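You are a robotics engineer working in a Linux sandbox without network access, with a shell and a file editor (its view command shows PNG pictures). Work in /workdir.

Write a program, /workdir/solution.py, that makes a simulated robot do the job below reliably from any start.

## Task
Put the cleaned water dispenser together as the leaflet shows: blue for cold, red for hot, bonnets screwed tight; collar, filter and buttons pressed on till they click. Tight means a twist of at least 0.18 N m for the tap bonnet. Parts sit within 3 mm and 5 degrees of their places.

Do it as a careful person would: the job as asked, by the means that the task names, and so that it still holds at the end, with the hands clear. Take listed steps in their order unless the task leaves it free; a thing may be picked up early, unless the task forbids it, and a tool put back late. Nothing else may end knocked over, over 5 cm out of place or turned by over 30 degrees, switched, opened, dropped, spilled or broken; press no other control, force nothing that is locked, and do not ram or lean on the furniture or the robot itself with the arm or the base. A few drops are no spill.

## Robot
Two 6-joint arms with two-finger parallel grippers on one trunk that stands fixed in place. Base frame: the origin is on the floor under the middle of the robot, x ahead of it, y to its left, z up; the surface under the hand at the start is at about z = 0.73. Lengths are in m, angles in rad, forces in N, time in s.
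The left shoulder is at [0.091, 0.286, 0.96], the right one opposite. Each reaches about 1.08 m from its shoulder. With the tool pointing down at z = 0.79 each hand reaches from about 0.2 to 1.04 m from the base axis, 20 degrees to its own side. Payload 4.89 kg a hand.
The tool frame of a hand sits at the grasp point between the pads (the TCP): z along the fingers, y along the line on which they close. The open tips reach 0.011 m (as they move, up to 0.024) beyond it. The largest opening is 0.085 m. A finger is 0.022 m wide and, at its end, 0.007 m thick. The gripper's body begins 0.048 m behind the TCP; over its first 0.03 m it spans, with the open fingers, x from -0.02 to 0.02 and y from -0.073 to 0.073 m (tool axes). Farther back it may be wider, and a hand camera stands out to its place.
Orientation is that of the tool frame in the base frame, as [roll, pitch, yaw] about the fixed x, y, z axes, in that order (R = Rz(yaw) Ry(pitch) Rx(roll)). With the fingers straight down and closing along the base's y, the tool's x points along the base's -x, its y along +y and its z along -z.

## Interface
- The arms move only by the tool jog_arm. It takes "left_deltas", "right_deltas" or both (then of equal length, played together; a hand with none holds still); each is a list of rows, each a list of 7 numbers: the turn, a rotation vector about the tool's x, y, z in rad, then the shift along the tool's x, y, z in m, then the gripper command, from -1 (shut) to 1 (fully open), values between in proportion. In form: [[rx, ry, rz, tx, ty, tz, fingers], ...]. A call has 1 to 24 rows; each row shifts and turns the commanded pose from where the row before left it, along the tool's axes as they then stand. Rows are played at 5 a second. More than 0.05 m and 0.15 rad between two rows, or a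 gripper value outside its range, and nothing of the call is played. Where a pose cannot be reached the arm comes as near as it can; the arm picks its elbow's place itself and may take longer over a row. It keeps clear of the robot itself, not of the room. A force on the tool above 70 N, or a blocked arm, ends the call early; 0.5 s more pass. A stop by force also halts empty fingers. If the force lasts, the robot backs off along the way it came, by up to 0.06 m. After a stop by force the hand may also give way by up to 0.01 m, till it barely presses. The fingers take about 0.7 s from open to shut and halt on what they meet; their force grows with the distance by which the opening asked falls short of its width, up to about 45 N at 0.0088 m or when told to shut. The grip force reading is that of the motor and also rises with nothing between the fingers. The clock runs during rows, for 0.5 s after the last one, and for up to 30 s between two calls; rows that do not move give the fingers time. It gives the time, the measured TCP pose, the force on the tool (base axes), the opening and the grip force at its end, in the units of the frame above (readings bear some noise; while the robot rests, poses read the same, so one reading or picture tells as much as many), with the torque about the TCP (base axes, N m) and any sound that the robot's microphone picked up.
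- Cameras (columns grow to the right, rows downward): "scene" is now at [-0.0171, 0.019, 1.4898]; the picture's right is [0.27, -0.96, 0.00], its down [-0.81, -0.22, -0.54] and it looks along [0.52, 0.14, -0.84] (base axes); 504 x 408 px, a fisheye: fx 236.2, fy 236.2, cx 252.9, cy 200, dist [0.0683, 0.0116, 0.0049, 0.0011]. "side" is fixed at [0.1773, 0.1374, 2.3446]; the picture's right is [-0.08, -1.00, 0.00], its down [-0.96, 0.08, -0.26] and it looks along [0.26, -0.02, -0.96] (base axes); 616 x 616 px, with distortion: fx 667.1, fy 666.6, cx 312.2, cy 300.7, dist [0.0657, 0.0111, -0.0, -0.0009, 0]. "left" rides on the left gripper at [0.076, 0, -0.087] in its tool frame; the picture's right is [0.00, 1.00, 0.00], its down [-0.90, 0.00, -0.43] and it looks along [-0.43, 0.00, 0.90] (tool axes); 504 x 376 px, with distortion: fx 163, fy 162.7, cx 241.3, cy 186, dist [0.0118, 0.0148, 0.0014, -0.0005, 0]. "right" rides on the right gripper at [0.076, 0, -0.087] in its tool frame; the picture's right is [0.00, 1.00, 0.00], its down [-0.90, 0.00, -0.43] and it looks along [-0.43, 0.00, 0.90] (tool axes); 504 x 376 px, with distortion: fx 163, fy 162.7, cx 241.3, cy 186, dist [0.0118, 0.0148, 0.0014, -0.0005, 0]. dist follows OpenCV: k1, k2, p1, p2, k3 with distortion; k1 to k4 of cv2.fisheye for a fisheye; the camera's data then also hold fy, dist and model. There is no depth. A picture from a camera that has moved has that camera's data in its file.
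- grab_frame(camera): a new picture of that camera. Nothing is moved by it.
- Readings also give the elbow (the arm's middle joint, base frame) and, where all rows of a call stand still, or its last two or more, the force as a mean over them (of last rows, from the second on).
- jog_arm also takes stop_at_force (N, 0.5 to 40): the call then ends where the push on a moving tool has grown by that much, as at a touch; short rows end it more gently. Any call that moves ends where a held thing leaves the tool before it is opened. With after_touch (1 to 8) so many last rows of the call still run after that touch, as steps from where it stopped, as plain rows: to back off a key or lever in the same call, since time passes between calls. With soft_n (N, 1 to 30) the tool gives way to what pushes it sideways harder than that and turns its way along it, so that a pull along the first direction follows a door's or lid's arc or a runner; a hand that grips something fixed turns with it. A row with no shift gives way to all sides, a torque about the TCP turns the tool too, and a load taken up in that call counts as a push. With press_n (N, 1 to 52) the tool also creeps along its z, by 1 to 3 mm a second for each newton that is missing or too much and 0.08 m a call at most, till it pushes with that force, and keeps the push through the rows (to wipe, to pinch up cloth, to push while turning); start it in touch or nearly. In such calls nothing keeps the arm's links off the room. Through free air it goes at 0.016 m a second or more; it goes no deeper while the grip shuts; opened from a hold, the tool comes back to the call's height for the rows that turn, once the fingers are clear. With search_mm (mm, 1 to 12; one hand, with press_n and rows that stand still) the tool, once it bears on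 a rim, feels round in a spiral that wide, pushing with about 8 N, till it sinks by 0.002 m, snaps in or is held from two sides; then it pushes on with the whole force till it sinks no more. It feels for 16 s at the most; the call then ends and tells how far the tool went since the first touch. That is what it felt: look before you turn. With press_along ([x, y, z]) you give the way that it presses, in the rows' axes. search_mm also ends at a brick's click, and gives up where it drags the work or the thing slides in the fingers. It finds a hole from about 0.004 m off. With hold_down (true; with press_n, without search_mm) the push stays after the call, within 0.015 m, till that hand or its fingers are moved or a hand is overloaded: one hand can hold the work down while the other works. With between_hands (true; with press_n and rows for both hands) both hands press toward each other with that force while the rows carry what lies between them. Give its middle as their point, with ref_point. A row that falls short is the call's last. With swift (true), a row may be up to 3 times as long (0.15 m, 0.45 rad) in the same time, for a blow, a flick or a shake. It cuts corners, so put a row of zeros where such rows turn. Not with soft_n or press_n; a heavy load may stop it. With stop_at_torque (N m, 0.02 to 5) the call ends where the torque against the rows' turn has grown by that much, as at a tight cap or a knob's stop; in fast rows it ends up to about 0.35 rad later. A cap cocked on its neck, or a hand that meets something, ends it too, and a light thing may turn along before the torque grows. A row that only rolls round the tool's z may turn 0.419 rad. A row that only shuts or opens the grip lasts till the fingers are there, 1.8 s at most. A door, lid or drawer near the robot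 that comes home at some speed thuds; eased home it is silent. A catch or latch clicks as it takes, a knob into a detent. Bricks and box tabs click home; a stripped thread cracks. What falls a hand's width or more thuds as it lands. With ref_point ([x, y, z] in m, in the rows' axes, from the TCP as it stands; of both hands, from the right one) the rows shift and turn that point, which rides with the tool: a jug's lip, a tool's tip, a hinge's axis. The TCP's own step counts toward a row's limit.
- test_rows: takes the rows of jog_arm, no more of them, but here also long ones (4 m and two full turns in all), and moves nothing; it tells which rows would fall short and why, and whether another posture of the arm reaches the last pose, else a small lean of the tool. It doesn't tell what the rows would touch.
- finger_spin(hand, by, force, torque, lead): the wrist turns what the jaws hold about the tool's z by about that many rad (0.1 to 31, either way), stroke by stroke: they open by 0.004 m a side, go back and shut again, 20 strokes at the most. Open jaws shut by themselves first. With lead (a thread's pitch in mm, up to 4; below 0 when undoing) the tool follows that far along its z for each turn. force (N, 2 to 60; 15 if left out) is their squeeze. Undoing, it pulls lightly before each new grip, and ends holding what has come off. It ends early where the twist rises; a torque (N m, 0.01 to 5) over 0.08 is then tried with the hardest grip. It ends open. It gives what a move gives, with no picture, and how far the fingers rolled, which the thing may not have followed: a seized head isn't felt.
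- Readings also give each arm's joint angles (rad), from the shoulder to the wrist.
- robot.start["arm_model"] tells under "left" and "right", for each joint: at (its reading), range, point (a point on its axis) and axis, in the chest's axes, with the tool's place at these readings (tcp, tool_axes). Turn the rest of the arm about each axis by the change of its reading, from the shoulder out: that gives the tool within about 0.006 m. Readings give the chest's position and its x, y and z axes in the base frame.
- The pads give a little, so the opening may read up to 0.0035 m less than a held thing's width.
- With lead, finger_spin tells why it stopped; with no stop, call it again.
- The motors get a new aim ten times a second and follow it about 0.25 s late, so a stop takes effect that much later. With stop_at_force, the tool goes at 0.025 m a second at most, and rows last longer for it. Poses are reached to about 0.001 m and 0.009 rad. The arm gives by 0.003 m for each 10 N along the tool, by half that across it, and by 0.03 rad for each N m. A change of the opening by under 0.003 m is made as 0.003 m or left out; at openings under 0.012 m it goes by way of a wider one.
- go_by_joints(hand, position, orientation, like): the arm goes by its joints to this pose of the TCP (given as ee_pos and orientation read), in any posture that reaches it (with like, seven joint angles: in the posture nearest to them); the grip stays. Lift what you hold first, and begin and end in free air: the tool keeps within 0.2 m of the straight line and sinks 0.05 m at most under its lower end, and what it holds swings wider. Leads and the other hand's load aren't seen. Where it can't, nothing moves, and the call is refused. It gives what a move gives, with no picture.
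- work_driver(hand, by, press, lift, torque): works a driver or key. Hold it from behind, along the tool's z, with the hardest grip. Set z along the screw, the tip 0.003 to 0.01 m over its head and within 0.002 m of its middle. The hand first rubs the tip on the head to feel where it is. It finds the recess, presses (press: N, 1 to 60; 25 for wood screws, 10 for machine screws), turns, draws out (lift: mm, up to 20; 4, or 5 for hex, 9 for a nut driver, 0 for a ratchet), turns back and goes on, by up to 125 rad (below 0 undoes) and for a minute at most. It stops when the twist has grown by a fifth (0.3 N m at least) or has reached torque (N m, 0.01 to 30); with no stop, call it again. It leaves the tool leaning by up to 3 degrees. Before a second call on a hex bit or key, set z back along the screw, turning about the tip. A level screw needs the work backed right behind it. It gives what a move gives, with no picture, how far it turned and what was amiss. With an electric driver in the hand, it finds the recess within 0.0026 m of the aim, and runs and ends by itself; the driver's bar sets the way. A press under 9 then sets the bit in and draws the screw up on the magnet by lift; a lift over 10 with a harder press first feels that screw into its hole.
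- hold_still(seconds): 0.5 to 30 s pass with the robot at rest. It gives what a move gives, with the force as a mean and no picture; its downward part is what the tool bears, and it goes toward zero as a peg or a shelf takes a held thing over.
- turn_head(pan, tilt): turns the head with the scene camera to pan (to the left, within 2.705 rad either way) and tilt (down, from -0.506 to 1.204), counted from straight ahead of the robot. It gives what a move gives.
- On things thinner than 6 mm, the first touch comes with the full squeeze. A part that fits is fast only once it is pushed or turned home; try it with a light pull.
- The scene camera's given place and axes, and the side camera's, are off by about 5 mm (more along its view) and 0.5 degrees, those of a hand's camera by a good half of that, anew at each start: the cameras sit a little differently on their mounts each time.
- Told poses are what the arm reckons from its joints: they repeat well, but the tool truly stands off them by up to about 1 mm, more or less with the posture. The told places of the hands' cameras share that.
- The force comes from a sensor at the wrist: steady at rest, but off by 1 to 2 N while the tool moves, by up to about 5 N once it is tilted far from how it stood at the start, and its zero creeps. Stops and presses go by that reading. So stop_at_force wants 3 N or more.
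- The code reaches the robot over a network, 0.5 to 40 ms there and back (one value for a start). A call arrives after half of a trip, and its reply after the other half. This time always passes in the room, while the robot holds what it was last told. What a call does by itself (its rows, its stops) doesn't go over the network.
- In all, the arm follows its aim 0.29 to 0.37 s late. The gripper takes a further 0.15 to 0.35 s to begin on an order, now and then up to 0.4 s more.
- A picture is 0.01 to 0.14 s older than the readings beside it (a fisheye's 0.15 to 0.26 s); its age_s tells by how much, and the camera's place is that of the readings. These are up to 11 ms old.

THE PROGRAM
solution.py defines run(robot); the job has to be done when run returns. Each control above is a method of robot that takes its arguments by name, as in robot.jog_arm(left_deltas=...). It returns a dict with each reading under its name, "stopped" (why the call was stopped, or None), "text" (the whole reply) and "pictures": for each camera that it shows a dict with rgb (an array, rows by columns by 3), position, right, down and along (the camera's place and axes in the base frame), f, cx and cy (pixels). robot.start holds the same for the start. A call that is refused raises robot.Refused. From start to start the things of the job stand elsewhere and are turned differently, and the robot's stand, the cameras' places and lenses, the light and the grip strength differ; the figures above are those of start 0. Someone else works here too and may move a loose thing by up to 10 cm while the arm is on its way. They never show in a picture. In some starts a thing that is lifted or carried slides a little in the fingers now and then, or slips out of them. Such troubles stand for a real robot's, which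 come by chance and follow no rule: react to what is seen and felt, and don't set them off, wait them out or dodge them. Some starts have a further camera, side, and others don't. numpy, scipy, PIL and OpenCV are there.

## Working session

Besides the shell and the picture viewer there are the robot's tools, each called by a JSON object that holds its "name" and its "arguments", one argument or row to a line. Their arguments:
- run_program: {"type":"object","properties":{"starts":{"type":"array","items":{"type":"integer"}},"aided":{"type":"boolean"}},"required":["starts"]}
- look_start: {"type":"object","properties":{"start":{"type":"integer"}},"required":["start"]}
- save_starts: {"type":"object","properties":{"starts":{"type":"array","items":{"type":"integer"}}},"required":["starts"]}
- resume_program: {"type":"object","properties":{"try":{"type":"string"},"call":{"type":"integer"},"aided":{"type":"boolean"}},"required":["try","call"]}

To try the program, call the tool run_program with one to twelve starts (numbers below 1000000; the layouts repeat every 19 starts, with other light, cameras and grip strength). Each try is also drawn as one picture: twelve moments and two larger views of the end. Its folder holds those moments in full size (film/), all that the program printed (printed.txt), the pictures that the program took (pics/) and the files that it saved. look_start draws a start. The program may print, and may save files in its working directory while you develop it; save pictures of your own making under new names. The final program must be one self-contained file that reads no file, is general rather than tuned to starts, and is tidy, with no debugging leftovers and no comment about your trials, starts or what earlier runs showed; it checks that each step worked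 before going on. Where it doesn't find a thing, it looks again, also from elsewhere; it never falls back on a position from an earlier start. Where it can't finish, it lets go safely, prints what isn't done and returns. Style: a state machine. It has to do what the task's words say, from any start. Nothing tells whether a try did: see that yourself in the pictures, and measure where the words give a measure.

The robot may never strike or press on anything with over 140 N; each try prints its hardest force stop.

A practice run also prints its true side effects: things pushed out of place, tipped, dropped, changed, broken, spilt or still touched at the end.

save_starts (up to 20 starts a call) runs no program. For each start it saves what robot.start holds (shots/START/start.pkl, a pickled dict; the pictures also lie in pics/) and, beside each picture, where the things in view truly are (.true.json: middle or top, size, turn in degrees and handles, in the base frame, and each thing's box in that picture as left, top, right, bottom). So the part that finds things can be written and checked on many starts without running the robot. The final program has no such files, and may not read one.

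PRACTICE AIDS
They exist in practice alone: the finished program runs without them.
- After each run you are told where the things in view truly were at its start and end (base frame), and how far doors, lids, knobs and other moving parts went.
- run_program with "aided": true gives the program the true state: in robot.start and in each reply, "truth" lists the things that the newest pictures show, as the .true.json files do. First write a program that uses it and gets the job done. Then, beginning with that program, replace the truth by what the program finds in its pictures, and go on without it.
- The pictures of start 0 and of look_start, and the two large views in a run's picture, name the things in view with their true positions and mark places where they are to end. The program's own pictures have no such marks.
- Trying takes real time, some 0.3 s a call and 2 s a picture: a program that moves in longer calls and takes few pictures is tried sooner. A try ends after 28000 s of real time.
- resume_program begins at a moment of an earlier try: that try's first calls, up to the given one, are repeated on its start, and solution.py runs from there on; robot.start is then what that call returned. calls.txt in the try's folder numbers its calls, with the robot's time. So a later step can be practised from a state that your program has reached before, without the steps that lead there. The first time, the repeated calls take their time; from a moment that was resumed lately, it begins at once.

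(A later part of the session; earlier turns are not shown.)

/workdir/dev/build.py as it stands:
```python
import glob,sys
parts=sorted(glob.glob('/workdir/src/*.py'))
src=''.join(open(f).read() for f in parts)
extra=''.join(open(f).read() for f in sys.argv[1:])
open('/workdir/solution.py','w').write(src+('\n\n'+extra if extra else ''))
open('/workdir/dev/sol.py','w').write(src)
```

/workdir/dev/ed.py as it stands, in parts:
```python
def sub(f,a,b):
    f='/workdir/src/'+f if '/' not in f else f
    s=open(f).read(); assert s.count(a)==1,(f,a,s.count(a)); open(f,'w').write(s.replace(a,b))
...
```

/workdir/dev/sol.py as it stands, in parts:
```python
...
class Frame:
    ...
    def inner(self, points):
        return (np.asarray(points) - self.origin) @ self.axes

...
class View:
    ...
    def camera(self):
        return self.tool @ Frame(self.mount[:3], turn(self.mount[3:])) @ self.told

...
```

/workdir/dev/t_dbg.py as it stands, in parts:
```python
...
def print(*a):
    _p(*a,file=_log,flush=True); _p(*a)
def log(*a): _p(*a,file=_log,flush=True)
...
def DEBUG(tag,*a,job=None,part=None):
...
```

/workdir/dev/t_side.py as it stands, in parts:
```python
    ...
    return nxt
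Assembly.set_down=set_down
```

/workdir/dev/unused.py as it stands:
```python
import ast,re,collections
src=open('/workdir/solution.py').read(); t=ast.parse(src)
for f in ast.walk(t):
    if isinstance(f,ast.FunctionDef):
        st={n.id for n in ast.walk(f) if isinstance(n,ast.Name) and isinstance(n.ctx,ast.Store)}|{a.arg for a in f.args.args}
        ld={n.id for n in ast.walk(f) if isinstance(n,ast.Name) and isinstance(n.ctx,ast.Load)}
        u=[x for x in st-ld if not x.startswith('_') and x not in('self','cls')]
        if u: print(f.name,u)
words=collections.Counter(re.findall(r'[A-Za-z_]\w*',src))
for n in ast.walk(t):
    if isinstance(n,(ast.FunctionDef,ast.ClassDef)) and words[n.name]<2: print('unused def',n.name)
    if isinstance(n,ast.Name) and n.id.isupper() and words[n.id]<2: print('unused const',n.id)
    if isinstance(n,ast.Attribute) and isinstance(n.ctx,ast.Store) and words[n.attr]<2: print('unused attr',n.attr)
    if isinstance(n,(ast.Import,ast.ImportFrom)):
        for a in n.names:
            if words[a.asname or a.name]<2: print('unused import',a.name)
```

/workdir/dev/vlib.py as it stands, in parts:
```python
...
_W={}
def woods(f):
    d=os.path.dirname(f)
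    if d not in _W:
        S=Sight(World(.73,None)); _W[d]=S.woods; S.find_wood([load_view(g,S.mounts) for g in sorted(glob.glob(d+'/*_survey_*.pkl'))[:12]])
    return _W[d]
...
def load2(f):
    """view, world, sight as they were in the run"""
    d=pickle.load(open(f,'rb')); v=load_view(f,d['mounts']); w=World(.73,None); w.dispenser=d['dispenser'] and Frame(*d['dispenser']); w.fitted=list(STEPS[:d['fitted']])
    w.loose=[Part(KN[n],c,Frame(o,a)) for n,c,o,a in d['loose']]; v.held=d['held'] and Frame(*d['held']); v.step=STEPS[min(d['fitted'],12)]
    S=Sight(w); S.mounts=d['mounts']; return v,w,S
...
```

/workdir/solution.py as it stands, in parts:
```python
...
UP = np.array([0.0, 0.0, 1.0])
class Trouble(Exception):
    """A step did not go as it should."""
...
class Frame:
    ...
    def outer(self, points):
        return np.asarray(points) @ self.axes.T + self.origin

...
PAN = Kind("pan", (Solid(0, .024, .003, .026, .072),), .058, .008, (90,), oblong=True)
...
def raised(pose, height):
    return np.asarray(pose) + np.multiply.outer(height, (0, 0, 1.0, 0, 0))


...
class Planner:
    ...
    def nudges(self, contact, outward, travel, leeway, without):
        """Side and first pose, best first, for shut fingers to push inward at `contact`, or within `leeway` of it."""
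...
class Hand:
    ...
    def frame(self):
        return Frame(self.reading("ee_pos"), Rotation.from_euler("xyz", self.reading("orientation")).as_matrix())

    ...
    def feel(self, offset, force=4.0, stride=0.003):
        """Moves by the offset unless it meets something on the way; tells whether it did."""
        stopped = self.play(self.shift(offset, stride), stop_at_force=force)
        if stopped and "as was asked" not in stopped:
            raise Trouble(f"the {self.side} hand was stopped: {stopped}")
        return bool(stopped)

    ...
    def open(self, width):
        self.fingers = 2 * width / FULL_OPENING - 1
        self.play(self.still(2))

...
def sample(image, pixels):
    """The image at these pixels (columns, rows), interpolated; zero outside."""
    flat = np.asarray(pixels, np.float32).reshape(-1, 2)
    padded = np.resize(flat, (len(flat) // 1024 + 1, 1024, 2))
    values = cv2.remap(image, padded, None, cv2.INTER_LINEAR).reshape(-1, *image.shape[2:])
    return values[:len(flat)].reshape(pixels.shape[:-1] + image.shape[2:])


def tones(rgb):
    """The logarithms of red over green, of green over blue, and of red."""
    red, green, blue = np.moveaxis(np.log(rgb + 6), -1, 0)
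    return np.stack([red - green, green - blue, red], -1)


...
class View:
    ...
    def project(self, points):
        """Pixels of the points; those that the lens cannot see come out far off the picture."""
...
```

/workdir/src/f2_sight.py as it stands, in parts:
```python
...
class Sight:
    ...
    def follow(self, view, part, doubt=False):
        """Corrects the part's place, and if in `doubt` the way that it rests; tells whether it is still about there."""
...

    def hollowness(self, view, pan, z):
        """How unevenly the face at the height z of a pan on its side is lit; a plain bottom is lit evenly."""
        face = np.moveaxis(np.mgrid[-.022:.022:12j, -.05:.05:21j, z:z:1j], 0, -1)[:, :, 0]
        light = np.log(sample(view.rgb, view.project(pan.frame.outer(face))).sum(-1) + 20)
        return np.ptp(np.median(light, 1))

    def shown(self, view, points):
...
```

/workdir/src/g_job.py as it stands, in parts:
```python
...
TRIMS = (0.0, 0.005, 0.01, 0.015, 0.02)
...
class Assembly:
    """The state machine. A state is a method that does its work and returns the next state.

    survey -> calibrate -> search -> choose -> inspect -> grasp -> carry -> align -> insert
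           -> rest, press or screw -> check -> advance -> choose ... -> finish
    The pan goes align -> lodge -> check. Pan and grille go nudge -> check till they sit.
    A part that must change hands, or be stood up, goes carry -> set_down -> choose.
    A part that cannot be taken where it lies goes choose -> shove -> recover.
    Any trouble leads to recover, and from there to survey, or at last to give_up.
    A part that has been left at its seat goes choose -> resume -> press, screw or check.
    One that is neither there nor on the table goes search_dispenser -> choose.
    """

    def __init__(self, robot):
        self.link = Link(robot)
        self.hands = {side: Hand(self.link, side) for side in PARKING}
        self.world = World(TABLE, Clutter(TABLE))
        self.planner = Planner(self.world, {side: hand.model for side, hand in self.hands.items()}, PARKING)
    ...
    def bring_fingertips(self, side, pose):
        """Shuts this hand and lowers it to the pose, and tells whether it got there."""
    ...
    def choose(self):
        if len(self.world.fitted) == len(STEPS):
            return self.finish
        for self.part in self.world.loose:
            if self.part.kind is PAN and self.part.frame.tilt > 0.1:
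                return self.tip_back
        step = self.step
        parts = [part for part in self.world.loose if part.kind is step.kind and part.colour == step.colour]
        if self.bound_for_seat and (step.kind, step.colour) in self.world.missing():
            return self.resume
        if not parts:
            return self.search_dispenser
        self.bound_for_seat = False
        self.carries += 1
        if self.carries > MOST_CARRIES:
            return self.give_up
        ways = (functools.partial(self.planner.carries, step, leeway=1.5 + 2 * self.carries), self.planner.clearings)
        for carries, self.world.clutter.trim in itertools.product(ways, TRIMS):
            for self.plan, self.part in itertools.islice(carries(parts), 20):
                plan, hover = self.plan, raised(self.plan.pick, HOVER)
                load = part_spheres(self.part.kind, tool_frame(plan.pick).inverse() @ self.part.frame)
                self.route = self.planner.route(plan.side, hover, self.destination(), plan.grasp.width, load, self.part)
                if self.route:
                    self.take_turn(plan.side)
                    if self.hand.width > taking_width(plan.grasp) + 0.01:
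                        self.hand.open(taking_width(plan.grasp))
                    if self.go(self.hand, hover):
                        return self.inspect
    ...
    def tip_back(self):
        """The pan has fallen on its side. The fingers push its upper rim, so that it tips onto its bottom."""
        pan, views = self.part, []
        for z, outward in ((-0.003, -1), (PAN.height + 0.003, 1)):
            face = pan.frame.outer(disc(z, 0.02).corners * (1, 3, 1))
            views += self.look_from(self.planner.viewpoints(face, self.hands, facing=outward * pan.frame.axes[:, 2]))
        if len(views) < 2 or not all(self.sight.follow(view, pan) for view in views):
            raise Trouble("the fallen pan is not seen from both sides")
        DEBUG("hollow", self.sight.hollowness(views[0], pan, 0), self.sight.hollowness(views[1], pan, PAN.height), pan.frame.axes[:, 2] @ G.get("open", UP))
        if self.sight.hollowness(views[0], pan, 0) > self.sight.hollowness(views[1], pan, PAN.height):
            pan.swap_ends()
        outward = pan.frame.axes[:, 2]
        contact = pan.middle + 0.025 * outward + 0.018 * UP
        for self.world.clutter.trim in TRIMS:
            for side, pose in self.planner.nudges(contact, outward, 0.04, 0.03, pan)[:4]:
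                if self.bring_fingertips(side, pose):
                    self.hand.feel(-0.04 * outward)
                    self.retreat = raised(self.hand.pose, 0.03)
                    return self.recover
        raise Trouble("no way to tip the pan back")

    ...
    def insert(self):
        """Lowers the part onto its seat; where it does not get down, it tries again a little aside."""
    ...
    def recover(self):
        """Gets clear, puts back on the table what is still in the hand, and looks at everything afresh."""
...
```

```bash
cd /workdir; sed -n 1,48p src/d_plan.py; sed -n 66,294p src/d_plan.py; sed -n 288,328p src/g_job.py
```

```text
# ------------------------------------------------------------------------------------------------
# Planning
# ------------------------------------------------------------------------------------------------

# How the hand holds a part: the width between the pads and, in the part's frame, the hand's lean and yaw
# and the place of the fingertips.
Grasp = namedtuple("Grasp", "width lean yaw tip")
# One carry: the hand takes the part at `pick` and sets it down at `place`, on the seat or on `spot`.
Carry = namedtuple("Carry", "cost side grasp pick place spot", defaults=[None])

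LEAST_GAP = 0.003
HOVER = 0.04
ARRIVAL = 0.02
YAWS = np.arange(36) * PI / 18
LEANS = np.radians([0, -10, 10, -20, 20, -30, 30, -40, 40, -45, 45])
STEEP_LEANS = np.radians([45, 50, 55, 60, 65, -35, -40, -45])
PAN_DIP = np.radians(5)
TRUNK = Solid(0, .82, 0, .17, .58, x=.02)


def taking_width(grasp):
    return grasp.width + 0.014


def leaving_width(grasp):
    return max(grasp.width + 0.008, 0.014)


def lean_cost(lean):
    """Upright is best; with the camera turned downward, it judges distances on the table poorly."""
    return 2.5 * abs(lean) + 2.0 * max(-lean, 0)


def upright_grasp(width, tips, lean, yaw=0.0, x=0.0, y=0.0):
    """The grasp of a standing part at x, y, with the lowest edge of the fingertips at the height `tips`."""
    past, z = 0.014 * lean * np.cos(lean), tips + PAD_HALF_WIDTH * abs(np.sin(lean))
    return Grasp(width, lean, yaw, (x - past * np.cos(yaw), y - past * np.sin(yaw), z))


def holding_poses(foot, yaws, grasp, tilt=0.0):
    """Poses in which the pads hold a part whose foot is at `foot`, one for each of the part's yaws."""
    yaws = np.asarray(yaws, float)
    poses = np.stack(np.broadcast_arrays(0.0, 0.0, 0.0, yaws + grasp.yaw, grasp.lean + tilt * np.cos(grasp.yaw)), -1)
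    x, y, z = turn((0, tilt, 0)) @ grasp.tip
    aside = (x + 1j * y) * np.exp(1j * yaws)
    tips = foot + np.stack([aside.real, aside.imag, z + 0 * yaws], -1)

def part_yaws(kind, frame):
    """The yaws that a part in this frame may as well be said to have."""
    return frame.yaw + (YAWS[:1] if np.sin(frame.tilt) > 0.1 else YAWS[::18] if kind.oblong else YAWS)


def moving_grasps(kind):
    """Grasps from above, by the part's middle."""
    yaws = (PI / 2,) if kind is PAN else YAWS[:18:3] if kind is GRILLE else (0.0,)
    return [upright_grasp(kind.width, kind.tips, lean, yaw) for lean in LEANS for yaw in yaws]


def spare_grasps(kind, tilt, final):
    """Grasps for when something is in the way: the pan near one end, a cylinder from the side or by both its ends."""
    if tilt == 0 and not kind.oblong:
        return [upright_grasp(kind.width, kind.tips, lean) for lean in np.radians([-35, 50, 55, 60, 65, 70])]
    if kind is PAN:
        return [upright_grasp(kind.width, kind.tips, lean, PI / 2, 0.0, y)
                for lean in LEANS for y in (-.045, -.025, .025, .045)]
    grasps = [upright_grasp(kind.height, 0.002, lean, yaw, 0.0, y) for lean in LEANS[:7] for yaw in (-PI / 2, PI / 2)
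              for y in np.linspace(-1, 1, 5) * (kind.radius + 0.003) if tilt == final == 90]
    return [grasp._replace(tip=(kind.radius - grasp.tip[2], grasp.tip[1], kind.height / 2)) for grasp in grasps]


def fitting_grasps(kind):
    """Pan and grille go under the taps, so they are held near one end: the pan by its front wall."""
    if not kind.oblong:
        return moving_grasps(kind)
    width, tips, x, ys = (.0025, .013, .0277, (.035, .045)) if kind is PAN else (.05, .002, 0.0, (.045, .055))
    return [upright_grasp(width, tips, lean, end * np.sign(lean) * PI / 2, x, end * y)
            for lean in STEEP_LEANS for end in (-1, 1) for y in ys]


@functools.lru_cache(maxsize=None)
def turning_grasps(kind, tilt, final):
    """Grasps by which a round part that rests at one tilt can be set down at another (both in degrees)."""
    tips = np.mgrid[-.016:.0161:.001, 0:1, -.016:.075:.001].reshape(3, -1).T
    finger = np.mgrid[-PAD_HALF_WIDTH:PAD_HALF_WIDTH:5j, 0:1, 0:.06:11j].reshape(3, -1).T
    rests = [kind.resting(0, 0, 0, 0, np.radians(angle)) for angle in (tilt, final)]
    grasps = []
    for slant in np.radians(np.arange(-60 - final, 61 - tilt, 5 if tilt > final + 60 else 15)):
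        axes = turn((0, slant, 0))
        points = tips[:, None] + finger @ axes.T
        room = np.min([rest.outer(points)[..., 2].min(1) for rest in rests], axis=0)
        for solid in (solid for solid in kind.solids if solid.radius < 0.02):
            core = (np.outer(np.arange(solid.z0 + .001, solid.z1 - .001, .0005), UP) - tips[:, None]) @ axes
            held = 0.0005 * np.sum((np.abs(core[..., 0]) < .01) & (np.abs(core[..., 2] - .016) < .015), 1)
            able = (room > 0.0015) & (held > 0.003)
            for wider in (other for other in kind.solids if other.radius > solid.radius):
                able &= wider.distance(points.reshape(-1, 3)).reshape(len(tips), -1).min(1) > 0.002
            if able.any():
                merit = np.minimum(held, .014) + np.minimum(room, .004) - 0.05 * np.abs(core[..., 0].mean(1))
                best = np.argmax(able * merit)
                grasps += [Grasp(2 * solid.radius, slant * np.cos(yaw), yaw, tuple(tips[best])) for yaw in (0.0, PI)]
    return grasps


def span(a, b):
    """A measure of the way between poses: about how far the parts of the hand travel."""
    step = np.asarray(b) - a
    return length(step[..., :3]) + 0.1 * np.abs(step[..., 3]) + 0.25 * np.abs(step[..., 4])


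def fine_line(a, b, spacing=0.008):
    return chain(a, b, int(span(a, b) / spacing) + 2)


class Planner:
    """Chooses grasps and ways for one arm at a time, the other standing where `resting` says."""

    def __init__(self, world, arms, resting):
        self.world, self.arms, self.resting = world, arms, dict(resting)
        self.random = np.random.default_rng(0)

    def spheres(self, side, poses, hand):
        arm = self.arms[side]
        joints = arm.solve(poses)
        links, link_radii = arm.link_spheres(joints)
        centres = np.einsum("nij,mj->nmi", tool_axes(poses), hand[:, :3]) + poses[:, None, :3]
        return joints, np.concatenate([links, centres], 1), np.r_[link_radii, hand[:, 3]]

    def examine(self, side, poses, opening, load=None, without=None):
        """For each pose the least free space round the arm (negative if out of reach), and a cost."""
        poses = np.reshape(poses, (-1, 5))
        free, cost = np.full(len(poses), -1.0), np.full(len(poses), np.inf)
        hand = hand_spheres(round(opening, 3))
        hand = hand if load is None else np.vstack([load, hand])
        able = np.flatnonzero(self.arms[side].solve(poses)["ease"] > 0)
        for batch in np.array_split(able, len(able) // 400 + 1) if len(able) else ():
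            joints, centres, radii = self.spheres(side, poses[batch], hand)
            slack = np.r_[np.zeros(len(radii) - len(hand)), hand[:, 4]]
            gaps = self.world.gaps(centres.reshape(-1, 3), np.tile(radii, len(batch)), without)
            gaps = gaps.reshape(len(batch), -1) + slack
            gaps[:, :-len(hand)] -= 0.005
            free[batch] = np.minimum(gaps.min(1), self.robot_gap(side, centres, radii, len(hand)))
            weights = np.where(slack > 0.002, 0.02, radii / 0.02)
            cost[batch] = np.exp(-np.maximum(gaps, 0) / 0.006) @ weights + 1.5 * np.exp(-joints["ease"] / 0.15)
        return free, np.where(free >= LEAST_GAP, cost, np.inf)

    def robot_gap(self, side, centres, radii, hand_size):
        """Free space between an arm and the trunk, its own upper arm and the other arm."""
        def between(points, sizes, others, other_sizes):
            return (length(points[:, :, None] - others[:, None]) - sizes[:, None] - other_sizes).min((1, 2))

        other = "left" if side == "right" else "right"
        bulky = np.vstack([hand_spheres(FULL_OPENING)[-11:], (0, 0, -.035, .075, 0)])
        _, parked, parked_radii = self.spheres(other, self.resting[other][None], bulky)
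        big = np.flatnonzero(radii > 0.02)
        tool = big[big >= len(radii) - hand_size]
        trunk = TRUNK.distance(centres[:, big].reshape(-1, 3)).reshape(len(centres), -1) - radii[big]
        return np.min([trunk.min(1), between(centres[:, big[::2]], radii[big[::2]], parked, parked_radii) - 0.03,
                       between(centres[:, tool], radii[tool], centres[:, :9:2], radii[:9:2]) - 0.03], axis=0)

    def descent_cost(self, side, poses, height, opening, without=None):
        """The cost of coming straight down by `height` onto each of the poses."""
        _, cost = self.examine(side, poses, opening, without=without)
        for lift in np.linspace(0, height, int(height / 0.015) + 2)[:0:-1]:
            able = np.isfinite(cost)
            _, higher = self.examine(side, raised(poses[able], lift), opening, without=without)
            cost[able] = np.maximum(cost[able], higher)
        return cost

    def table_option(self, side, part, frame, grasp):
        """Cost and pose of the best way to hold the part where it stands on the table in this frame."""
        poses = holding_poses(frame.origin, part_yaws(part.kind, frame), grasp, frame.tilt)
        cost = self.descent_cost(side, poses, HOVER, taking_width(grasp), part)
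        cost += 0.1 * (1 - np.cos(poses[:, 3]))
        return cost.min(), self.arms[side].unwound(poses[cost.argmin()])

    def seat_option(self, side, step, part, grasp):
        """Cost and pose of the best way to hold the part on its seat, the camera facing the front panel."""
        frame = self.world.release(step)
        poses = holding_poses(frame.origin, part_yaws(step.kind, frame), grasp)
        cost = self.descent_cost(side, poses, standoff(step) + ARRIVAL, leaving_width(grasp), part)
        if step.kind is BONNET:
            room = self.stroke_room(side, step, poses[0, 3] - grasp.yaw, grasp, part, LEAST_GAP)
            cost += np.where(room >= 2, 10 / np.maximum(room, 1), np.inf)
        if step.kind is PAN:
            dipped = poses + (0, 0, 0.012, 0, PAN_DIP * np.sign(grasp.lean))
            cost = np.maximum(cost, self.examine(side, dipped, grasp.width, without=part)[1])
        cost += 0.0 if step.kind.oblong else 0.4 * (1 + np.cos(poses[:, 3] - self.world.dispenser.yaw))
        return cost.min(), self.arms[side].unwound(poses[cost.argmin()])

    def stroke_room(self, side, step, yaw, grasp, part, gap):
        """From each of the YAWS, counted from `yaw`, by how many of them the hand can turn a bonnet clockwise."""
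        poses = holding_poses(self.world.seat(step).origin, yaw + YAWS, grasp)
        able = self.examine(side, poses, leaving_width(grasp), without=part)[0] >= gap
        able &= self.arms[side].solve(poses)["ease"] > 10 * gap
        return np.cumprod([np.roll(able, k) for k in range(13)], axis=0)[1:].sum(0)

    def carries(self, step, parts, leeway):
        """Ways to fit one of the parts, best first.

        Where it costs over `leeway` more to take a part as it must be held on its seat, it is first set down elsewhere.
        """
        fits = sorted(((cost + lean_cost(grasp.lean) * (not step.kind.oblong), side, grasp, pose)
                       for side in self.arms for grasp in fitting_grasps(step.kind)
                       for cost, pose in [self.seat_option(side, step, parts[0], grasp)] if cost < 1e3),
                      key=lambda fit: fit[0])
        direct = sorted(((Carry(cost + more, side, grasp, pick, place), part)
                         for cost, side, grasp, place in fits for part in parts if part.frame.tilt < 0.1
                         for more, pick in [self.table_option(side, part, part.frame, grasp)] if more < np.inf),
                        key=lambda option: option[0].cost)[:8]
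        indirect = ((carry, part) for part in parts for carry in self.handovers(part, fits[:1] + fits[1:12:5]))
        if direct and direct[0][0].cost < fits[0][0] + leeway:
            return itertools.chain(direct, indirect)
        return itertools.chain(itertools.islice(indirect, 12), direct)

    def clearings(self, parts):
        """Ways to move other parts that stand close to one of these, the closest first."""
        def gap(other):
            points = np.vstack([part.middle for part in parts])
            return min(solid.distance(other.frame.inner(points)).min() for solid in other.kind.solids)

        for other in sorted(self.world.loose, key=gap):
            if other not in parts and gap(other) < 0.1:
                yield from ((carry, other) for carry in self.moves(other, self.takes(other, other.frame, 0), 0))

    def free_spots(self, part):
        """Places on the table with room for the part, the roomiest first."""
        xy = np.mgrid[0.3:0.95:0.05, -0.55:0.56:0.05].reshape(2, -1).T
        points = np.c_[xy, np.full(len(xy), self.world.table + 0.1)]
        room = np.min([self.world.gaps(points + height * UP, np.zeros(len(xy)), part, 0.3)
                       for height in (0.0, 0.1)], axis=0)
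        for kind, frame in self.world.bodies(part):
            room = np.minimum(room, length(xy - frame.origin[:2]) - kind.radius + 0.03)
        room = np.minimum(room, self.world.clutter.inland(xy) + 0.02) - part.kind.radius
        fit = (room > 0.02) & (self.world.dispenser.inner(points)[:, :2] ** 2 @ (1, 1) > (0.2 + part.kind.radius) ** 2)
        order = np.argsort(0.1 * length(xy - self.world.dispenser.origin[:2]) - room)
        return xy[order[fit[order]]]

    def takes(self, part, frame, final):
        """Ways to take the part where it rests in this frame, so that it can be set down at the `final` tilt."""
        kind, tilt = part.kind, round(np.degrees(frame.tilt))
        usual = turning_grasps(kind, tilt, final) if tilt else moving_grasps(kind)
        for grasps in (usual, spare_grasps(kind, tilt, final)):
            takes = [(cost + lean_cost(pose[4]), side, grasp, pose) for side in self.arms for grasp in grasps
                     for cost, pose in [self.table_option(side, part, frame, grasp)] if cost < np.inf]
            if takes:
                break
        return sorted(takes, key=lambda take: take[0])

    def moves(self, part, takes, final, onward=lambda frame: 0.0):
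        """Carries that leave the part on a free spot at the `final` tilt, in a frame whose `onward` cost is low."""
        kind, found = part.kind, []
        for spot in self.free_spots(part)[:60] if takes else ():
            frames = [kind.resting(*spot, self.world.table, yaw, np.radians(final))
                      for yaw in (YAWS[::3] if final else YAWS[:18:3] if kind.oblong else YAWS[:1])]
            for later, frame in sorted(zip(map(onward, frames), frames), key=lambda pair: pair[0])[:4]:
                options = (Carry(cost + more + later, side, grasp, pick, place, frame)
                           for cost, side, grasp, pick in takes[:8]
                           for more, place in [self.table_option(side, part, frame, grasp)] if more < np.inf)
                found += itertools.islice(options, 3 * (later < np.inf))
            if len({id(carry.spot) for carry in found}) >= 12:
                break
        return sorted(found, key=lambda carry: carry.cost)[:4]

    def handovers(self, part, fits):
        """Carries to a spot from which one of the `fits` can take the part, or from which it can be stood up."""
        def standing(frame):
            return min([take[0] for take in self.takes(part, frame, 0)], default=np.inf)

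        takes = self.takes(part, part.frame, 0)
        for _, side, grasp, _ in fits:
            yield from self.moves(part, takes, 0, lambda frame: self.table_option(side, part, frame, grasp)[0])
        if part.frame.tilt > 0.1:
            final = min(round(np.degrees(part.frame.tilt)), {BAFFLE: 80, VALVE: 97}.get(part.kind, 90))
            yield from self.moves(part, self.takes(part, part.frame, final), final, standing)

            raise Trouble("the part is no longer where it was")
        pick = following(pick, part.frame @ planned.inverse())
        if hand.feel(pick[:3] - hand.pose[:3]):
            raise Trouble("the fingers met something")
        hand.shut()
        self.check_grip()
        self.held = hand.frame.inverse() @ part.frame
        self.held.origin[1] = (tool_frame(pick).inverse() @ part.frame).origin[1]
        DEBUG("held", job=self)
        hand.rise(HOVER)
        return self.carry

    def check_grip(self):
        width = self.hand.width
        if abs(width - self.plan.grasp.width) > 0.002:
            raise (Slip if width < 0.001 else Trouble)(f"the fingers are {width * 1000:.1f} mm apart")

    def carry(self):
        self.retreat, self.bound_for_seat = None, not self.plan.spot
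        self.quiet, self.nudged, self.turned = len(self.link.sounds), 0, 0.0
        if self.hand.can_follow(self.route):
            self.hand.move(self.route)
        else:
            self.travel(self.hand, self.destination())
        return self.set_down if self.plan.spot else self.align

    def set_down(self):
        hand, part, spot = self.hand, self.part, self.plan.spot
        hand.feel((spot.origin[2] - 0.003 - self.carried.frame.origin[2]) * UP)
        part.frame = part.kind.resting(*self.carried.middle[:2], self.world.table,
                                       self.carried.frame.yaw if part.kind.oblong else spot.yaw, spot.tilt)
        hand.open(leaving_width(self.plan.grasp) + 0.006)
        self.held = None
        if spot.tilt:
            hand.play(hand.shift(-0.04 * hand.frame.axes[:, 2]))
        hand.rise(HOVER)
        return self.choose

    # States that fit the part

    def let_go(self, height):
```

```bash
cd /workdir; cat > tmp/e.py <<'EOF'
import sys; sys.path.insert(0,'dev')
from ed import *
sub('src/f2_sight.py','''        """How unevenly the face at the height z of a pan on its side is lit; a plain bottom is lit evenly."""
        face = np.moveaxis(np.mgrid[-.022:.022:12j, -.05:.05:21j, z:z:1j], 0, -1)[:, :, 0]
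        light = np.log(sample(view.rgb, view.project(pan.frame.outer(face))).sum(-1) + 20)
        return np.ptp(np.median(light, 1))
''','''        """How much cooler the face at the height z of a pan on its side gets toward the table.

        A plain bottom catches the warm light of the wood there, while an open face shows a wall that is lit from above.
        """
        face = pan.frame.outer(np.mgrid[-.024:.024:13j, -.05:.05:26j, z:z:1j].reshape(3, -1).T)
        face = face[sample(view.free, view.project(face)) > 0.99]
        if len(face) < 100:
            raise Trouble("too little of the fallen pan is in sight")
        return np.polyfit(face[:, 2], tones(sample(view.rgb, view.project(face)))[:, :2].sum(1), 1)[0]
''')
sub('src/g_job.py','''        for self.part in self.world.loose:
            if self.part.kind is PAN and self.part.frame.tilt > 0.1:
                return self.tip_back
        step = self.step
''','''        step = self.step
''')
sub('src/g_job.py','''            return self.give_up
        ways = (''','''            return self.give_up
        for self.part in self.world.loose:
            if self.part.kind is PAN and self.part.frame.tilt > 0.1:
                return self.tip_back
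        ways = (''')
sub('src/g_job.py','''        if len(views) < 2 or not all(self.sight.follow(view, pan) for view in views):
            raise Trouble("the fallen pan is not seen from both sides")
        DEBUG("hollow", self.sight.hollowness(views[0], pan, 0), self.sight.hollowness(views[1], pan, PAN.height), pan.frame.axes[:, 2] @ G.get("open", UP))
''','''        if len(views) < 2 or not all(self.sight.follow(view, pan) for view in views):
            raise Trouble("the fallen pan is not seen from both sides")
        DEBUG("hollow", self.sight.hollowness(views[0], pan, 0), self.sight.hollowness(views[1], pan, PAN.height), pan.frame.axes[:, 2])
''')
sub('src/g_job.py','''        contact = pan.middle + 0.025 * outward + 0.018 * UP
        for self.world.clutter.trim in TRIMS:
            for side, pose in self.planner.nudges(contact, outward, 0.04, 0.03, pan)[:4]:
                if self.bring_fingertips(side, pose):
                    self.hand.feel(-0.04 * outward)
                    self.retreat = raised(self.hand.pose, 0.03)
''','''        contact = pan.middle + 0.025 * outward + 0.015 * UP
        for self.world.clutter.trim in TRIMS:
            for side, pose in self.planner.nudges(contact, outward, 0.056, 0.03, pan)[:4]:
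                if self.bring_fingertips(side, pose):
                    self.hand.feel(0.012 * UP - 0.056 * outward)
                    self.retreat = raised(self.hand.pose, 0.03)
''')
sub('src/g_job.py','''    A part that cannot be taken where it lies goes choose -> shove -> recover.
''','''    A part that cannot be taken where it lies goes choose -> shove -> recover.
    A pan that has fallen on its side goes choose -> tip_back -> recover.
''')
EOF
python tmp/e.py; sed -i 's/^Assembly.set_down=set_down/Assembly.set_down=set_down/' dev/t_side.py; cat dev/final.py | head -40; python dev/build.py dev/t_dbg.py dev/t_side.py; python -c "import ast;ast.parse(open('solution.py').read())"; rm -rf runs/052_*/*_survey_*.pkl; du -sh .
```

```text
import ast,glob
src=''.join(open(f).read() for f in sorted(glob.glob('/workdir/src/*.py')))
tree=ast.parse(src); drop=set()
def isdbg(v):
    return isinstance(v,ast.Call) and getattr(v.func,'id','')=='DEBUG' or isinstance(v,ast.IfExp) and isdbg(v.body)
for n in ast.walk(tree):
    if isinstance(n,ast.Expr) and isdbg(n.value): drop|=set(range(n.lineno,n.end_lineno+1))
    if isinstance(n,ast.FunctionDef) and n.name=='DEBUG': drop|=set(range(n.lineno-2,n.end_lineno+1))
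out=''.join(l for i,l in enumerate(src.splitlines(True),1) if i not in drop)
ast.parse(out); assert 'DEBUG' not in out
open('/workdir/solution.py','w').write(out); print(len(out.splitlines()),'lines')
601M	.
```

```bash
cd /workdir; cat > tmp/e.py <<'EOF'
import sys; sys.path.insert(0,'dev')
from ed import *
sub('src/f2_sight.py','''    def hollowness(self, view, pan, z):
        """How much cooler the face at the height z of a pan on its side gets toward the table.
''','''    def hollowness(self, view, pan):
        """For a pan on its side, how much cooler the face that the view shows gets toward the table.
''')
sub('src/f2_sight.py','''        face = pan.frame.outer(np.mgrid[-.024:.024:13j''','''        z = PAN.height * (pan.frame.inner(view.camera.origin)[2] > 0)
        face = pan.frame.outer(np.mgrid[-.024:.024:13j''')
s=open('src/g_job.py').read()
a=s.index('        if len(views) < 2 or not all(self.sight.follow(view, pan) for view in views):'); b=s.index('        contact = pan.middle + 0.025 * outward')
s=s[:a]+'''        if len(views) < 2 or not all(self.sight.follow(view, pan, doubt=True) for view in views):
            raise Trouble("the fallen pan is not seen from both sides")
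        if pan.frame.tilt < 0.1:
            return self.choose
        into_pan = max(views, key=lambda view: self.sight.hollowness(view, pan))
        outward = pan.frame.axes[:, 2] * np.sign(pan.frame.inner(into_pan.camera.origin)[2])
        DEBUG("hollow", [round(self.sight.hollowness(view, pan) * .05, 2) for view in views], outward)
'''+s[b:]
open('src/g_job.py','w').write(s)
EOF
python tmp/e.py; sed -n '/def tip_back/,/def destination/p' src/g_job.py; python dev/build.py dev/t_dbg.py dev/t_side.py
cat > dev/m23.py <<'EOF'
import sys; sys.path.insert(0,'dev')
from vlib import *
opens='0 0 1 0 0 0 0 0 0 0 0 0 0 0 0 0 0 1 1'.split(); k=0
for d in sorted(glob.glob('runs/052_*')):
    fs=sorted(glob.glob(d+'/*_tip_back_pan.pkl'))
    for f0,f1 in zip(fs[::2],fs[1::2]):
        v0,w,S=load2(f0); v1,_,_=load2(f1); pan=[p for p in w.loose if p.kind is PAN][0]
        ok=[S.follow(v,pan,True) for v in (v0,v1)]
        m=[S.hollowness(v,pan)*.05 for v in (v0,v1)]; o=int(opens[k]); k+=1
        print(d[-3:],v0.name[:3],ok,round(np.degrees(pan.frame.tilt)),'open %.2f plain %.2f'%(m[o],m[1-o]))
EOF
sed -i 's/^def woods(f):/def woods(f):\n    W=pickle.load(open(f,"rb")).get("woods")\n    if W: return W/' dev/vlib.py; python dev/m23.py
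```

```text
    def tip_back(self):
        """The pan has fallen on its side. The fingers push its upper rim, so that it tips onto its bottom."""
        pan, views = self.part, []
        for z, outward in ((-0.003, -1), (PAN.height + 0.003, 1)):
            face = pan.frame.outer(disc(z, 0.02).corners * (1, 3, 1))
            views += self.look_from(self.planner.viewpoints(face, self.hands, facing=outward * pan.frame.axes[:, 2]))
        if len(views) < 2 or not all(self.sight.follow(view, pan, doubt=True) for view in views):
            raise Trouble("the fallen pan is not seen from both sides")
        if pan.frame.tilt < 0.1:
            return self.choose
        into_pan = max(views, key=lambda view: self.sight.hollowness(view, pan))
        outward = pan.frame.axes[:, 2] * np.sign(pan.frame.inner(into_pan.camera.origin)[2])
        DEBUG("hollow", [round(self.sight.hollowness(view, pan) * .05, 2) for view in views], outward)
        contact = pan.middle + 0.025 * outward + 0.015 * UP
        for self.world.clutter.trim in TRIMS:
            for side, pose in self.planner.nudges(contact, outward, 0.056, 0.03, pan)[:4]:
                if self.bring_fingertips(side, pose):
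                    self.hand.feel(0.012 * UP - 0.056 * outward)
                    self.retreat = raised(self.hand.pose, 0.03)
                    return self.recover
        raise Trouble("no way to tip the pan back")

    def destination(self):
223 036 [np.True_, np.True_] 90 open -0.01 plain -0.29
223 050 [np.True_, np.True_] 90 open 0.08 plain -0.31
223 081 [np.True_, np.True_] 90 open 0.20 plain -0.18
224 036 [np.True_, np.True_] 90 open 0.37 plain -0.32
224 050 [np.True_, np.True_] 90 open 0.43 plain -0.29
224 081 [np.True_, np.True_] 90 open 0.13 plain -0.34
224 095 [np.True_, np.True_] 90 open 0.42 plain -0.30
224 126 [np.True_, np.True_] 90 open 0.23 plain -0.42
224 140 [np.True_, np.True_] 90 open 0.20 plain -0.39
224 158 [np.True_, np.True_] 90 open 0.07 plain -0.39
225 036 [np.True_, np.True_] 90 open 0.43 plain -0.33
225 067 [np.True_, np.True_] 90 open 0.28 plain -0.24
225 081 [np.True_, np.True_] 90 open 0.43 plain -0.22
225 112 [np.True_, np.True_] 90 open 0.51 plain -0.19
233 036 [np.True_, np.True_] 90 open 0.08 plain -0.22
233 067 [np.True_, np.True_] 90 open 0.37 plain -0.18
233 081 [np.True_, np.True_] 90 open 0.38 plain -0.19
233 112 [np.True_, np.True_] 90 open 0.57 plain -0.19
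234 036 [np.True_, np.True_] 90 open 0.38 plain -0.20
```

{"name": "run_program", "arguments": {
  "starts": [223,224,225,233],
  "aided": true
}}

```text
start 223: the program ran to its end; ended at 1150 s after 599 calls; force stops 0; side effects: none; picture: runs/053_start223/film.png
truly, at the start (base frame, m): tank baffle middle [0.767, 0.301, 0.756], turned 164.0 degrees; tap valve middle [0.546, 0.076, 0.759], turned -28.0 degrees; tap spring middle [0.857, 0.268, 0.742], turned 135.0 degrees; tap valve middle [0.551, -0.182, 0.759], turned -17.0 degrees; tap spring middle [0.708, 0.186, 0.742], turned -13.0 degrees; drip pan middle [0.579, 0.226, 0.742], turned 105.0 degrees; drip grille middle [0.653, -0.296, 0.741], turned 118.0 degrees; bottle collar middle [0.912, -0.391, 0.758], turned 6.0 degrees; air filter middle [0.798, -0.142, 0.743], turned 88.0 degrees; tap bonnet middle [0.907, -0.135, 0.74], turned 66.0 degrees; tap button middle [0.768, 0.403, 0.738], turned 0.0 degrees; tap bonnet middle [0.671, -0.181, 0.74], turned 144.0 degrees; tap button middle [0.533, -0.022, 0.738], turned 104.0 degrees; desk water dispenser middle [0.72, 0.0, 0.837], turned -90.0 degrees
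truly, at the end (base frame, m): tank baffle middle [0.767, 0.301, 0.756], turned 164.0 degrees; tap valve middle [0.546, 0.076, 0.759], turned -28.0 degrees; tap spring middle [0.857, 0.268, 0.742], turned 135.0 degrees; tap valve middle [0.551, -0.182, 0.759], turned -17.0 degrees; tap spring middle [0.708, 0.186, 0.742], turned -13.0 degrees; drip pan middle [0.621, 0.0, 0.746], turned -90.0 degrees; drip grille middle [0.621, 0.001, 0.76], turned -90.0 degrees; bottle collar middle [0.912, -0.391, 0.758], turned 6.0 degrees; air filter middle [0.798, -0.142, 0.743], turned 88.0 degrees; tap bonnet middle [0.907, -0.135, 0.74], turned 66.0 degrees; tap button middle [0.768, 0.403, 0.738], turned 0.0 degrees; tap bonnet middle [0.671, -0.181, 0.74], turned 144.0 degrees; tap button middle [0.533, -0.022, 0.738], turned 104.0 degrees
drip pan: laid on its side on purpose
drip pan: laid on its side on purpose
drip pan: laid on its side on purpose
The dispenser is put together.

start 224: the program ran to its end; ended at 1105 s after 604 calls; force stops 0; side effects: none; picture: runs/053_start224/film.png
truly, at the start (base frame, m): tank baffle middle [0.686, 0.397, 0.756], turned 117.0 degrees; tap valve middle [0.503, -0.234, 0.759], turned 54.0 degrees; tap spring middle [0.613, 0.21, 0.742], turned 92.0 degrees; tap valve middle [0.668, 0.25, 0.759], turned 58.0 degrees; tap spring middle [0.546, 0.157, 0.742], turned -61.0 degrees; drip pan middle [0.477, 0.324, 0.742], turned 110.0 degrees; drip grille middle [0.446, -0.341, 0.741], turned 91.0 degrees; bottle collar middle [0.792, -0.202, 0.758], turned -97.0 degrees; air filter middle [0.443, -0.13, 0.743], turned 154.0 degrees; tap bonnet middle [0.594, -0.317, 0.74], turned -4.0 degrees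; tap button middle [0.738, 0.13, 0.738], turned 105.0 degrees; tap bonnet middle [0.446, -0.183, 0.74], turned 75.0 degrees; tap button middle [0.68, -0.345, 0.738], turned 13.0 degrees; desk water dispenser middle [0.62, 0.0, 0.837], turned -90.0 degrees
truly, at the end (base frame, m): tank baffle middle [0.686, 0.397, 0.756], turned 117.0 degrees; tap valve middle [0.503, -0.234, 0.759], turned 54.0 degrees; tap spring middle [0.613, 0.21, 0.742], turned 92.0 degrees; tap valve middle [0.668, 0.25, 0.759], turned 58.0 degrees; tap spring middle [0.546, 0.157, 0.742], turned -61.0 degrees; drip pan middle [0.521, -0.001, 0.746], turned -90.0 degrees; drip grille middle [0.522, 0.0, 0.76], turned -90.0 degrees; bottle collar middle [0.792, -0.202, 0.758], turned -97.0 degrees; air filter middle [0.443, -0.13, 0.743], turned 154.0 degrees; tap bonnet middle [0.594, -0.317, 0.74], turned -4.0 degrees; tap button middle [0.738, 0.13, 0.738], turned 105.0 degrees; tap bonnet middle [0.446, -0.183, 0.74], turned 75.0 degrees; tap button middle [0.68, -0.345, 0.738], turned 13.0 degrees
drip pan: laid on its side on purpose
drip pan: laid on its side on purpose
drip pan: laid on its side on purpose
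The dispenser is put together.

start 225: the program ran to its end; ended at 1148 s after 596 calls; force stops 0; side effects: none; picture: runs/053_start225/film.png
truly, at the start (base frame, m): tank baffle middle [0.66, 0.366, 0.756], turned 99.0 degrees; tap valve middle [0.44, 0.174, 0.759], turned 96.0 degrees; tap spring middle [0.633, 0.197, 0.742], turned 101.0 degrees; tap valve middle [0.487, -0.087, 0.759], turned -87.0 degrees; tap spring middle [0.346, 0.046, 0.742], turned 120.0 degrees; drip pan middle [0.48, 0.323, 0.742], turned 89.0 degrees; drip grille middle [0.361, -0.257, 0.741], turned -75.0 degrees; bottle collar middle [0.641, -0.148, 0.758], turned -48.0 degrees; air filter middle [0.507, -0.128, 0.743], turned -81.0 degrees; tap bonnet middle [0.491, -0.285, 0.74], turned 36.0 degrees; tap button middle [0.486, 0.434, 0.738], turned -112.0 degrees; tap bonnet middle [0.334, -0.068, 0.74], turned 156.0 degrees; tap button middle [0.432, -0.087, 0.738], turned -11.0 degrees; desk water dispenser middle [0.52, 0.05, 0.837], turned -90.0 degrees
truly, at the end (base frame, m): tank baffle middle [0.66, 0.366, 0.756], turned 99.0 degrees; tap valve middle [0.44, 0.174, 0.759], turned 96.0 degrees; tap spring middle [0.633, 0.197, 0.742], turned 101.0 degrees; tap valve middle [0.487, -0.087, 0.759], turned -87.0 degrees; tap spring middle [0.346, 0.046, 0.742], turned 120.0 degrees; drip pan middle [0.42, 0.05, 0.746], turned -90.0 degrees; drip grille middle [0.419, 0.05, 0.76], turned -90.0 degrees; bottle collar middle [0.641, -0.148, 0.758], turned -48.0 degrees; air filter middle [0.507, -0.128, 0.743], turned -81.0 degrees; tap bonnet middle [0.491, -0.285, 0.74], turned 36.0 degrees; tap button middle [0.486, 0.434, 0.738],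 turned -112.0 degrees; tap bonnet middle [0.334, -0.068, 0.74], turned 156.0 degrees; tap button middle [0.432, -0.087, 0.738], turned -11.0 degrees
drip pan: laid on its side on purpose
drip pan: laid on its side on purpose
drip pan: laid on its side on purpose
The dispenser is put together.

start 233: the program ran to its end; ended at 1312 s after 678 calls; force stops 0; side effects: none; picture: runs/053_start233/film.png
truly, at the start (base frame, m): tank baffle middle [0.639, -0.42, 0.756], turned -153.0 degrees; tap valve middle [0.743, 0.237, 0.759], turned 63.0 degrees; tap spring middle [0.763, -0.336, 0.742], turned -177.0 degrees; tap valve middle [0.631, -0.327, 0.759], turned 97.0 degrees; tap spring middle [0.666, -0.558, 0.742], turned 77.0 degrees; drip pan middle [0.832, -0.474, 0.742], turned -121.0 degrees; drip grille middle [0.858, 0.15, 0.741], turned -139.0 degrees; bottle collar middle [0.62, 0.165, 0.758], turned 59.0 degrees; air filter middle [0.836, 0.038, 0.743], turned 124.0 degrees; tap bonnet middle [0.757, 0.31, 0.74], turned -113.0 degrees; tap button middle [0.763, -0.235, 0.738], turned -125.0 degrees; tap bonnet middle [0.575, 0.317, 0.74], turned -102.0 degrees; tap button middle [0.601, 0.024, 0.738], turned 93.0 degrees; leaflet middle [0.409, -0.428, 0.863], turned 84.0 degrees; desk water dispenser middle [0.73, -0.1, 0.837], turned 90.0 degrees
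truly, at the end (base frame, m): tank baffle middle [0.639, -0.42, 0.756], turned -153.0 degrees; tap valve middle [0.743, 0.237, 0.759], turned 63.0 degrees; tap spring middle [0.763, -0.336, 0.742], turned -177.0 degrees; tap valve middle [0.631, -0.327, 0.759], turned 97.0 degrees; tap spring middle [0.666, -0.558, 0.742], turned 77.0 degrees; drip pan middle [0.829, -0.101, 0.746], turned 90.0 degrees; drip grille middle [0.83, -0.102, 0.76], turned 90.0 degrees; bottle collar middle [0.62, 0.165, 0.758], turned 59.0 degrees; air filter middle [0.836, 0.038, 0.743], turned 124.0 degrees; tap bonnet middle [0.757, 0.31, 0.74], turned -113.0 degrees; tap button middle [0.763, -0.235, 0.738], turned -125.0 degrees; tap bonnet middle [0.575, 0.317, 0.74], turned -102.0 degrees; tap button middle [0.601, 0.024, 0.738], turned 93.0 degrees; leaflet middle [0.409, -0.428, 0.863], turned 84.0 degrees
drip pan: laid on its side on purpose
drip pan: laid on its side on purpose
drip pan: laid on its side on purpose
drip pan: the part is no longer where it was
The dispenser is put together.
```

```bash
cd /workdir; rm -rf runs/053_*/pics runs/053_*/*_survey_*.pkl; grep -h -E "hollow|LAID|pan upright|drip pan:" runs/053_*/log.txt | cut -c1-120; du -sh .
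```

```text
pan upright; truth ([0.579, 0.226, 0.742], 0)
LAID ([0.797, -0.503, 0.759], 90, 179.0) [0. 1. 0.]
drip pan: laid on its side on purpose
   hollow [np.float64(0.42), np.float64(-0.1)] [ 0.  1. -0.]
pan upright; truth ([0.796, -0.542, 0.742], 0)
LAID ([0.597, 0.402, 0.759], 90, 153.0) [-0.5 -0.9  0. ]
drip pan: laid on its side on purpose
   hollow [np.float64(-0.31), np.float64(0.22)] [-0.4 -0.9  0. ]
pan upright; truth ([0.616, 0.439, 0.742], 0)
LAID ([0.647, -0.451, 0.759], 90, 119.0) [0.9 0.5 0. ]
drip pan: laid on its side on purpose
   hollow [np.float64(0.37), np.float64(-0.22)] [ 0.9  0.5 -0. ]
pan upright; truth ([0.477, 0.324, 0.742], 0)
LAID ([0.548, -0.5, 0.759], 90, 89.0) [1. 0. 0.]
drip pan: laid on its side on purpose
   hollow [np.float64(0.54), np.float64(-0.34)] [ 1. -0. -0.]
pan upright; truth ([0.506, -0.499, 0.742], 0)
LAID ([0.599, -0.452, 0.759], 90, -29.0) [0.5 0.9 0. ]
drip pan: laid on its side on purpose
   hollow [np.float64(0.38), np.float64(-0.25)] [ 0.5  0.9 -0. ]
pan upright; truth ([0.581, -0.485, 0.742], 0)
LAID ([0.599, -0.45, 0.759], 90, 151.0) [0.5 0.9 0. ]
drip pan: laid on its side on purpose
   hollow [np.float64(0.5), np.float64(-0.27)] [ 0.5  0.9 -0. ]
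pan upright; truth ([0.48, 0.323, 0.742], 0)
LAID ([0.7, -0.3, 0.759], 90, 121.0) [-0.9 -0.5  0. ]
drip pan: laid on its side on purpose
   hollow [np.float64(-0.26), np.float64(0.33)] [-0.8 -0.6  0. ]
pan upright; truth ([0.733, -0.28, 0.742], 0)
LAID ([0.499, -0.5, 0.759], 90, 1.0) [0. 1. 0.]
drip pan: laid on its side on purpose
   hollow [np.float64(0.44), np.float64(-0.08)] [-0.  1. -0.]
pan upright; truth ([0.5, -0.546, 0.742], 0)
LAID ([0.903, -0.1, 0.759], 90, -61.0) [-0.9 -0.5  0. ]
drip pan: laid on its side on purpose
   hollow [np.float64(-0.3), np.float64(0.27)] [-0.9 -0.5  0. ]
pan upright; truth ([0.832, -0.474, 0.742], 0)
LAID ([0.351, 0.05, 0.759], 90, -91.0) [1. 0. 0.]
drip pan: laid on its side on purpose
   hollow [np.float64(0.51), np.float64(-0.3)] [ 1. -0. -0.]
pan upright; truth ([0.31, 0.051, 0.742], 0)
LAID ([0.4, -0.051, 0.759], 90, 119.0) [0.9 0.5 0. ]
drip pan: laid on its side on purpose
   hollow [np.float64(0.39), np.float64(-0.16)] [ 0.9  0.5 -0. ]
pan upright; truth ([0.364, -0.07, 0.742], 0)
LAID ([0.35, 0.05, 0.759], 90, 151.0) [-0.5 -0.9  0. ]
drip pan: laid on its side on purpose
   hollow [np.float64(-0.19), np.float64(0.38)] [-0.5 -0.9  0. ]
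drip pan: the part is no longer where it was
637M	.
```

```bash
cd /workdir; python dev/build.py >/dev/null; python dev/final.py; grep -c DEBUG solution.py; grep -n "G\.get\|G\[" solution.py; python dev/unused.py; awk 'length>120' solution.py; python -m pyflakes solution.py 2>/dev/null; rm -rf bak/src_v12; cp -r src bak/src_v12; cp solution.py bak/final_v5.py; diff bak/final_v4.py solution.py | head -150; rm -rf runs/052_* runs/050_*; du -sh .
```

```text
2206 lines
0
1711:            if hand.side != side and span(hand.pose, PARKING[hand.side]) > 0.02:
1713:                self.travel(hand, PARKING[hand.side])
2160:        if self.held or not self.go(hand, PARKING[hand.side]):
unused def __matmul__
150c150
< PAN = Kind("pan", (Solid(0, .024, .003, .026, .072),), .058, .008, oblong=True)
---
> PAN = Kind("pan", (Solid(0, .024, .003, .026, .072),), .058, .008, (90,), oblong=True)
1392c1392
<                     key=lambda fit: fit.share)
---
>                     key=lambda fit: fit.share - 20 * length(fit.middle - part.middle))
1421a1422,1433
>     def hollowness(self, view, pan):
>         """For a pan on its side, how much cooler the face that the view shows gets toward the table.
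> 
>         A plain bottom catches the warm light of the wood there, while an open face shows a wall that is lit from above.
>         """
>         z = PAN.height * (pan.frame.inner(view.camera.origin)[2] > 0)
>         face = pan.frame.outer(np.mgrid[-.024:.024:13j, -.05:.05:26j, z:z:1j].reshape(3, -1).T)
>         face = face[sample(view.free, view.project(face)) > 0.99]
>         if len(face) < 100:
>             raise Trouble("too little of the fallen pan is in sight")
>         return np.polyfit(face[:, 2], tones(sample(view.rgb, view.project(face)))[:, :2].sum(1), 1)[0]
> 
1464c1476
<                             np.array([0.001, 0.001, 0.01]), (3, 2, 1.5), self.in_sight, bleed=0.3)
---
>                             np.array([0.001, 0.001, 0.01]), (5, 3, 2, 1.5), self.in_sight, bleed=0.3)
1469,1470c1481,1482
<         near = np.all(np.abs(seat.inner(frame.origin)[:2]) < (0.002 + slack, 0.004))
<         return bool(near and share > 0.8) if expected >= 40 else None
---
>         ahead, aside, _ = seat.inner(frame.origin)
>         return bool(-0.006 < ahead < 0.002 + slack and abs(aside) < 0.005 and share > 0.8) if expected >= 40 else None
1637a1650
>     A pan that has fallen on its side goes choose -> tip_back -> recover.
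1800a1814,1816
>         for self.part in self.world.loose:
>             if self.part.kind is PAN and self.part.frame.tilt > 0.1:
>                 return self.tip_back
1826a1843,1863
>     def tip_back(self):
>         """The pan has fallen on its side. The fingers push its upper rim, so that it tips onto its bottom."""
>         pan, views = self.part, []
>         for z, outward in ((-0.003, -1), (PAN.height + 0.003, 1)):
>             face = pan.frame.outer(disc(z, 0.02).corners * (1, 3, 1))
>             views += self.look_from(self.planner.viewpoints(face, self.hands, facing=outward * pan.frame.axes[:, 2]))
>         if len(views) < 2 or not all(self.sight.follow(view, pan, doubt=True) for view in views):
>             raise Trouble("the fallen pan is not seen from both sides")
>         if pan.frame.tilt < 0.1:
>             return self.choose
>         into_pan = max(views, key=lambda view: self.sight.hollowness(view, pan))
>         outward = pan.frame.axes[:, 2] * np.sign(pan.frame.inner(into_pan.camera.origin)[2])
>         contact = pan.middle + 0.025 * outward + 0.015 * UP
>         for self.world.clutter.trim in TRIMS:
>             for side, pose in self.planner.nudges(contact, outward, 0.056, 0.03, pan)[:4]:
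>                 if self.bring_fingertips(side, pose):
>                     self.hand.feel(0.012 * UP - 0.056 * outward)
>                     self.retreat = raised(self.hand.pose, 0.03)
>                     return self.recover
>         raise Trouble("no way to tip the pan back")
> 
2079c2116
<         for first in (0, 3):
---
>         for first in (0, 3, 6):
538M	.
```

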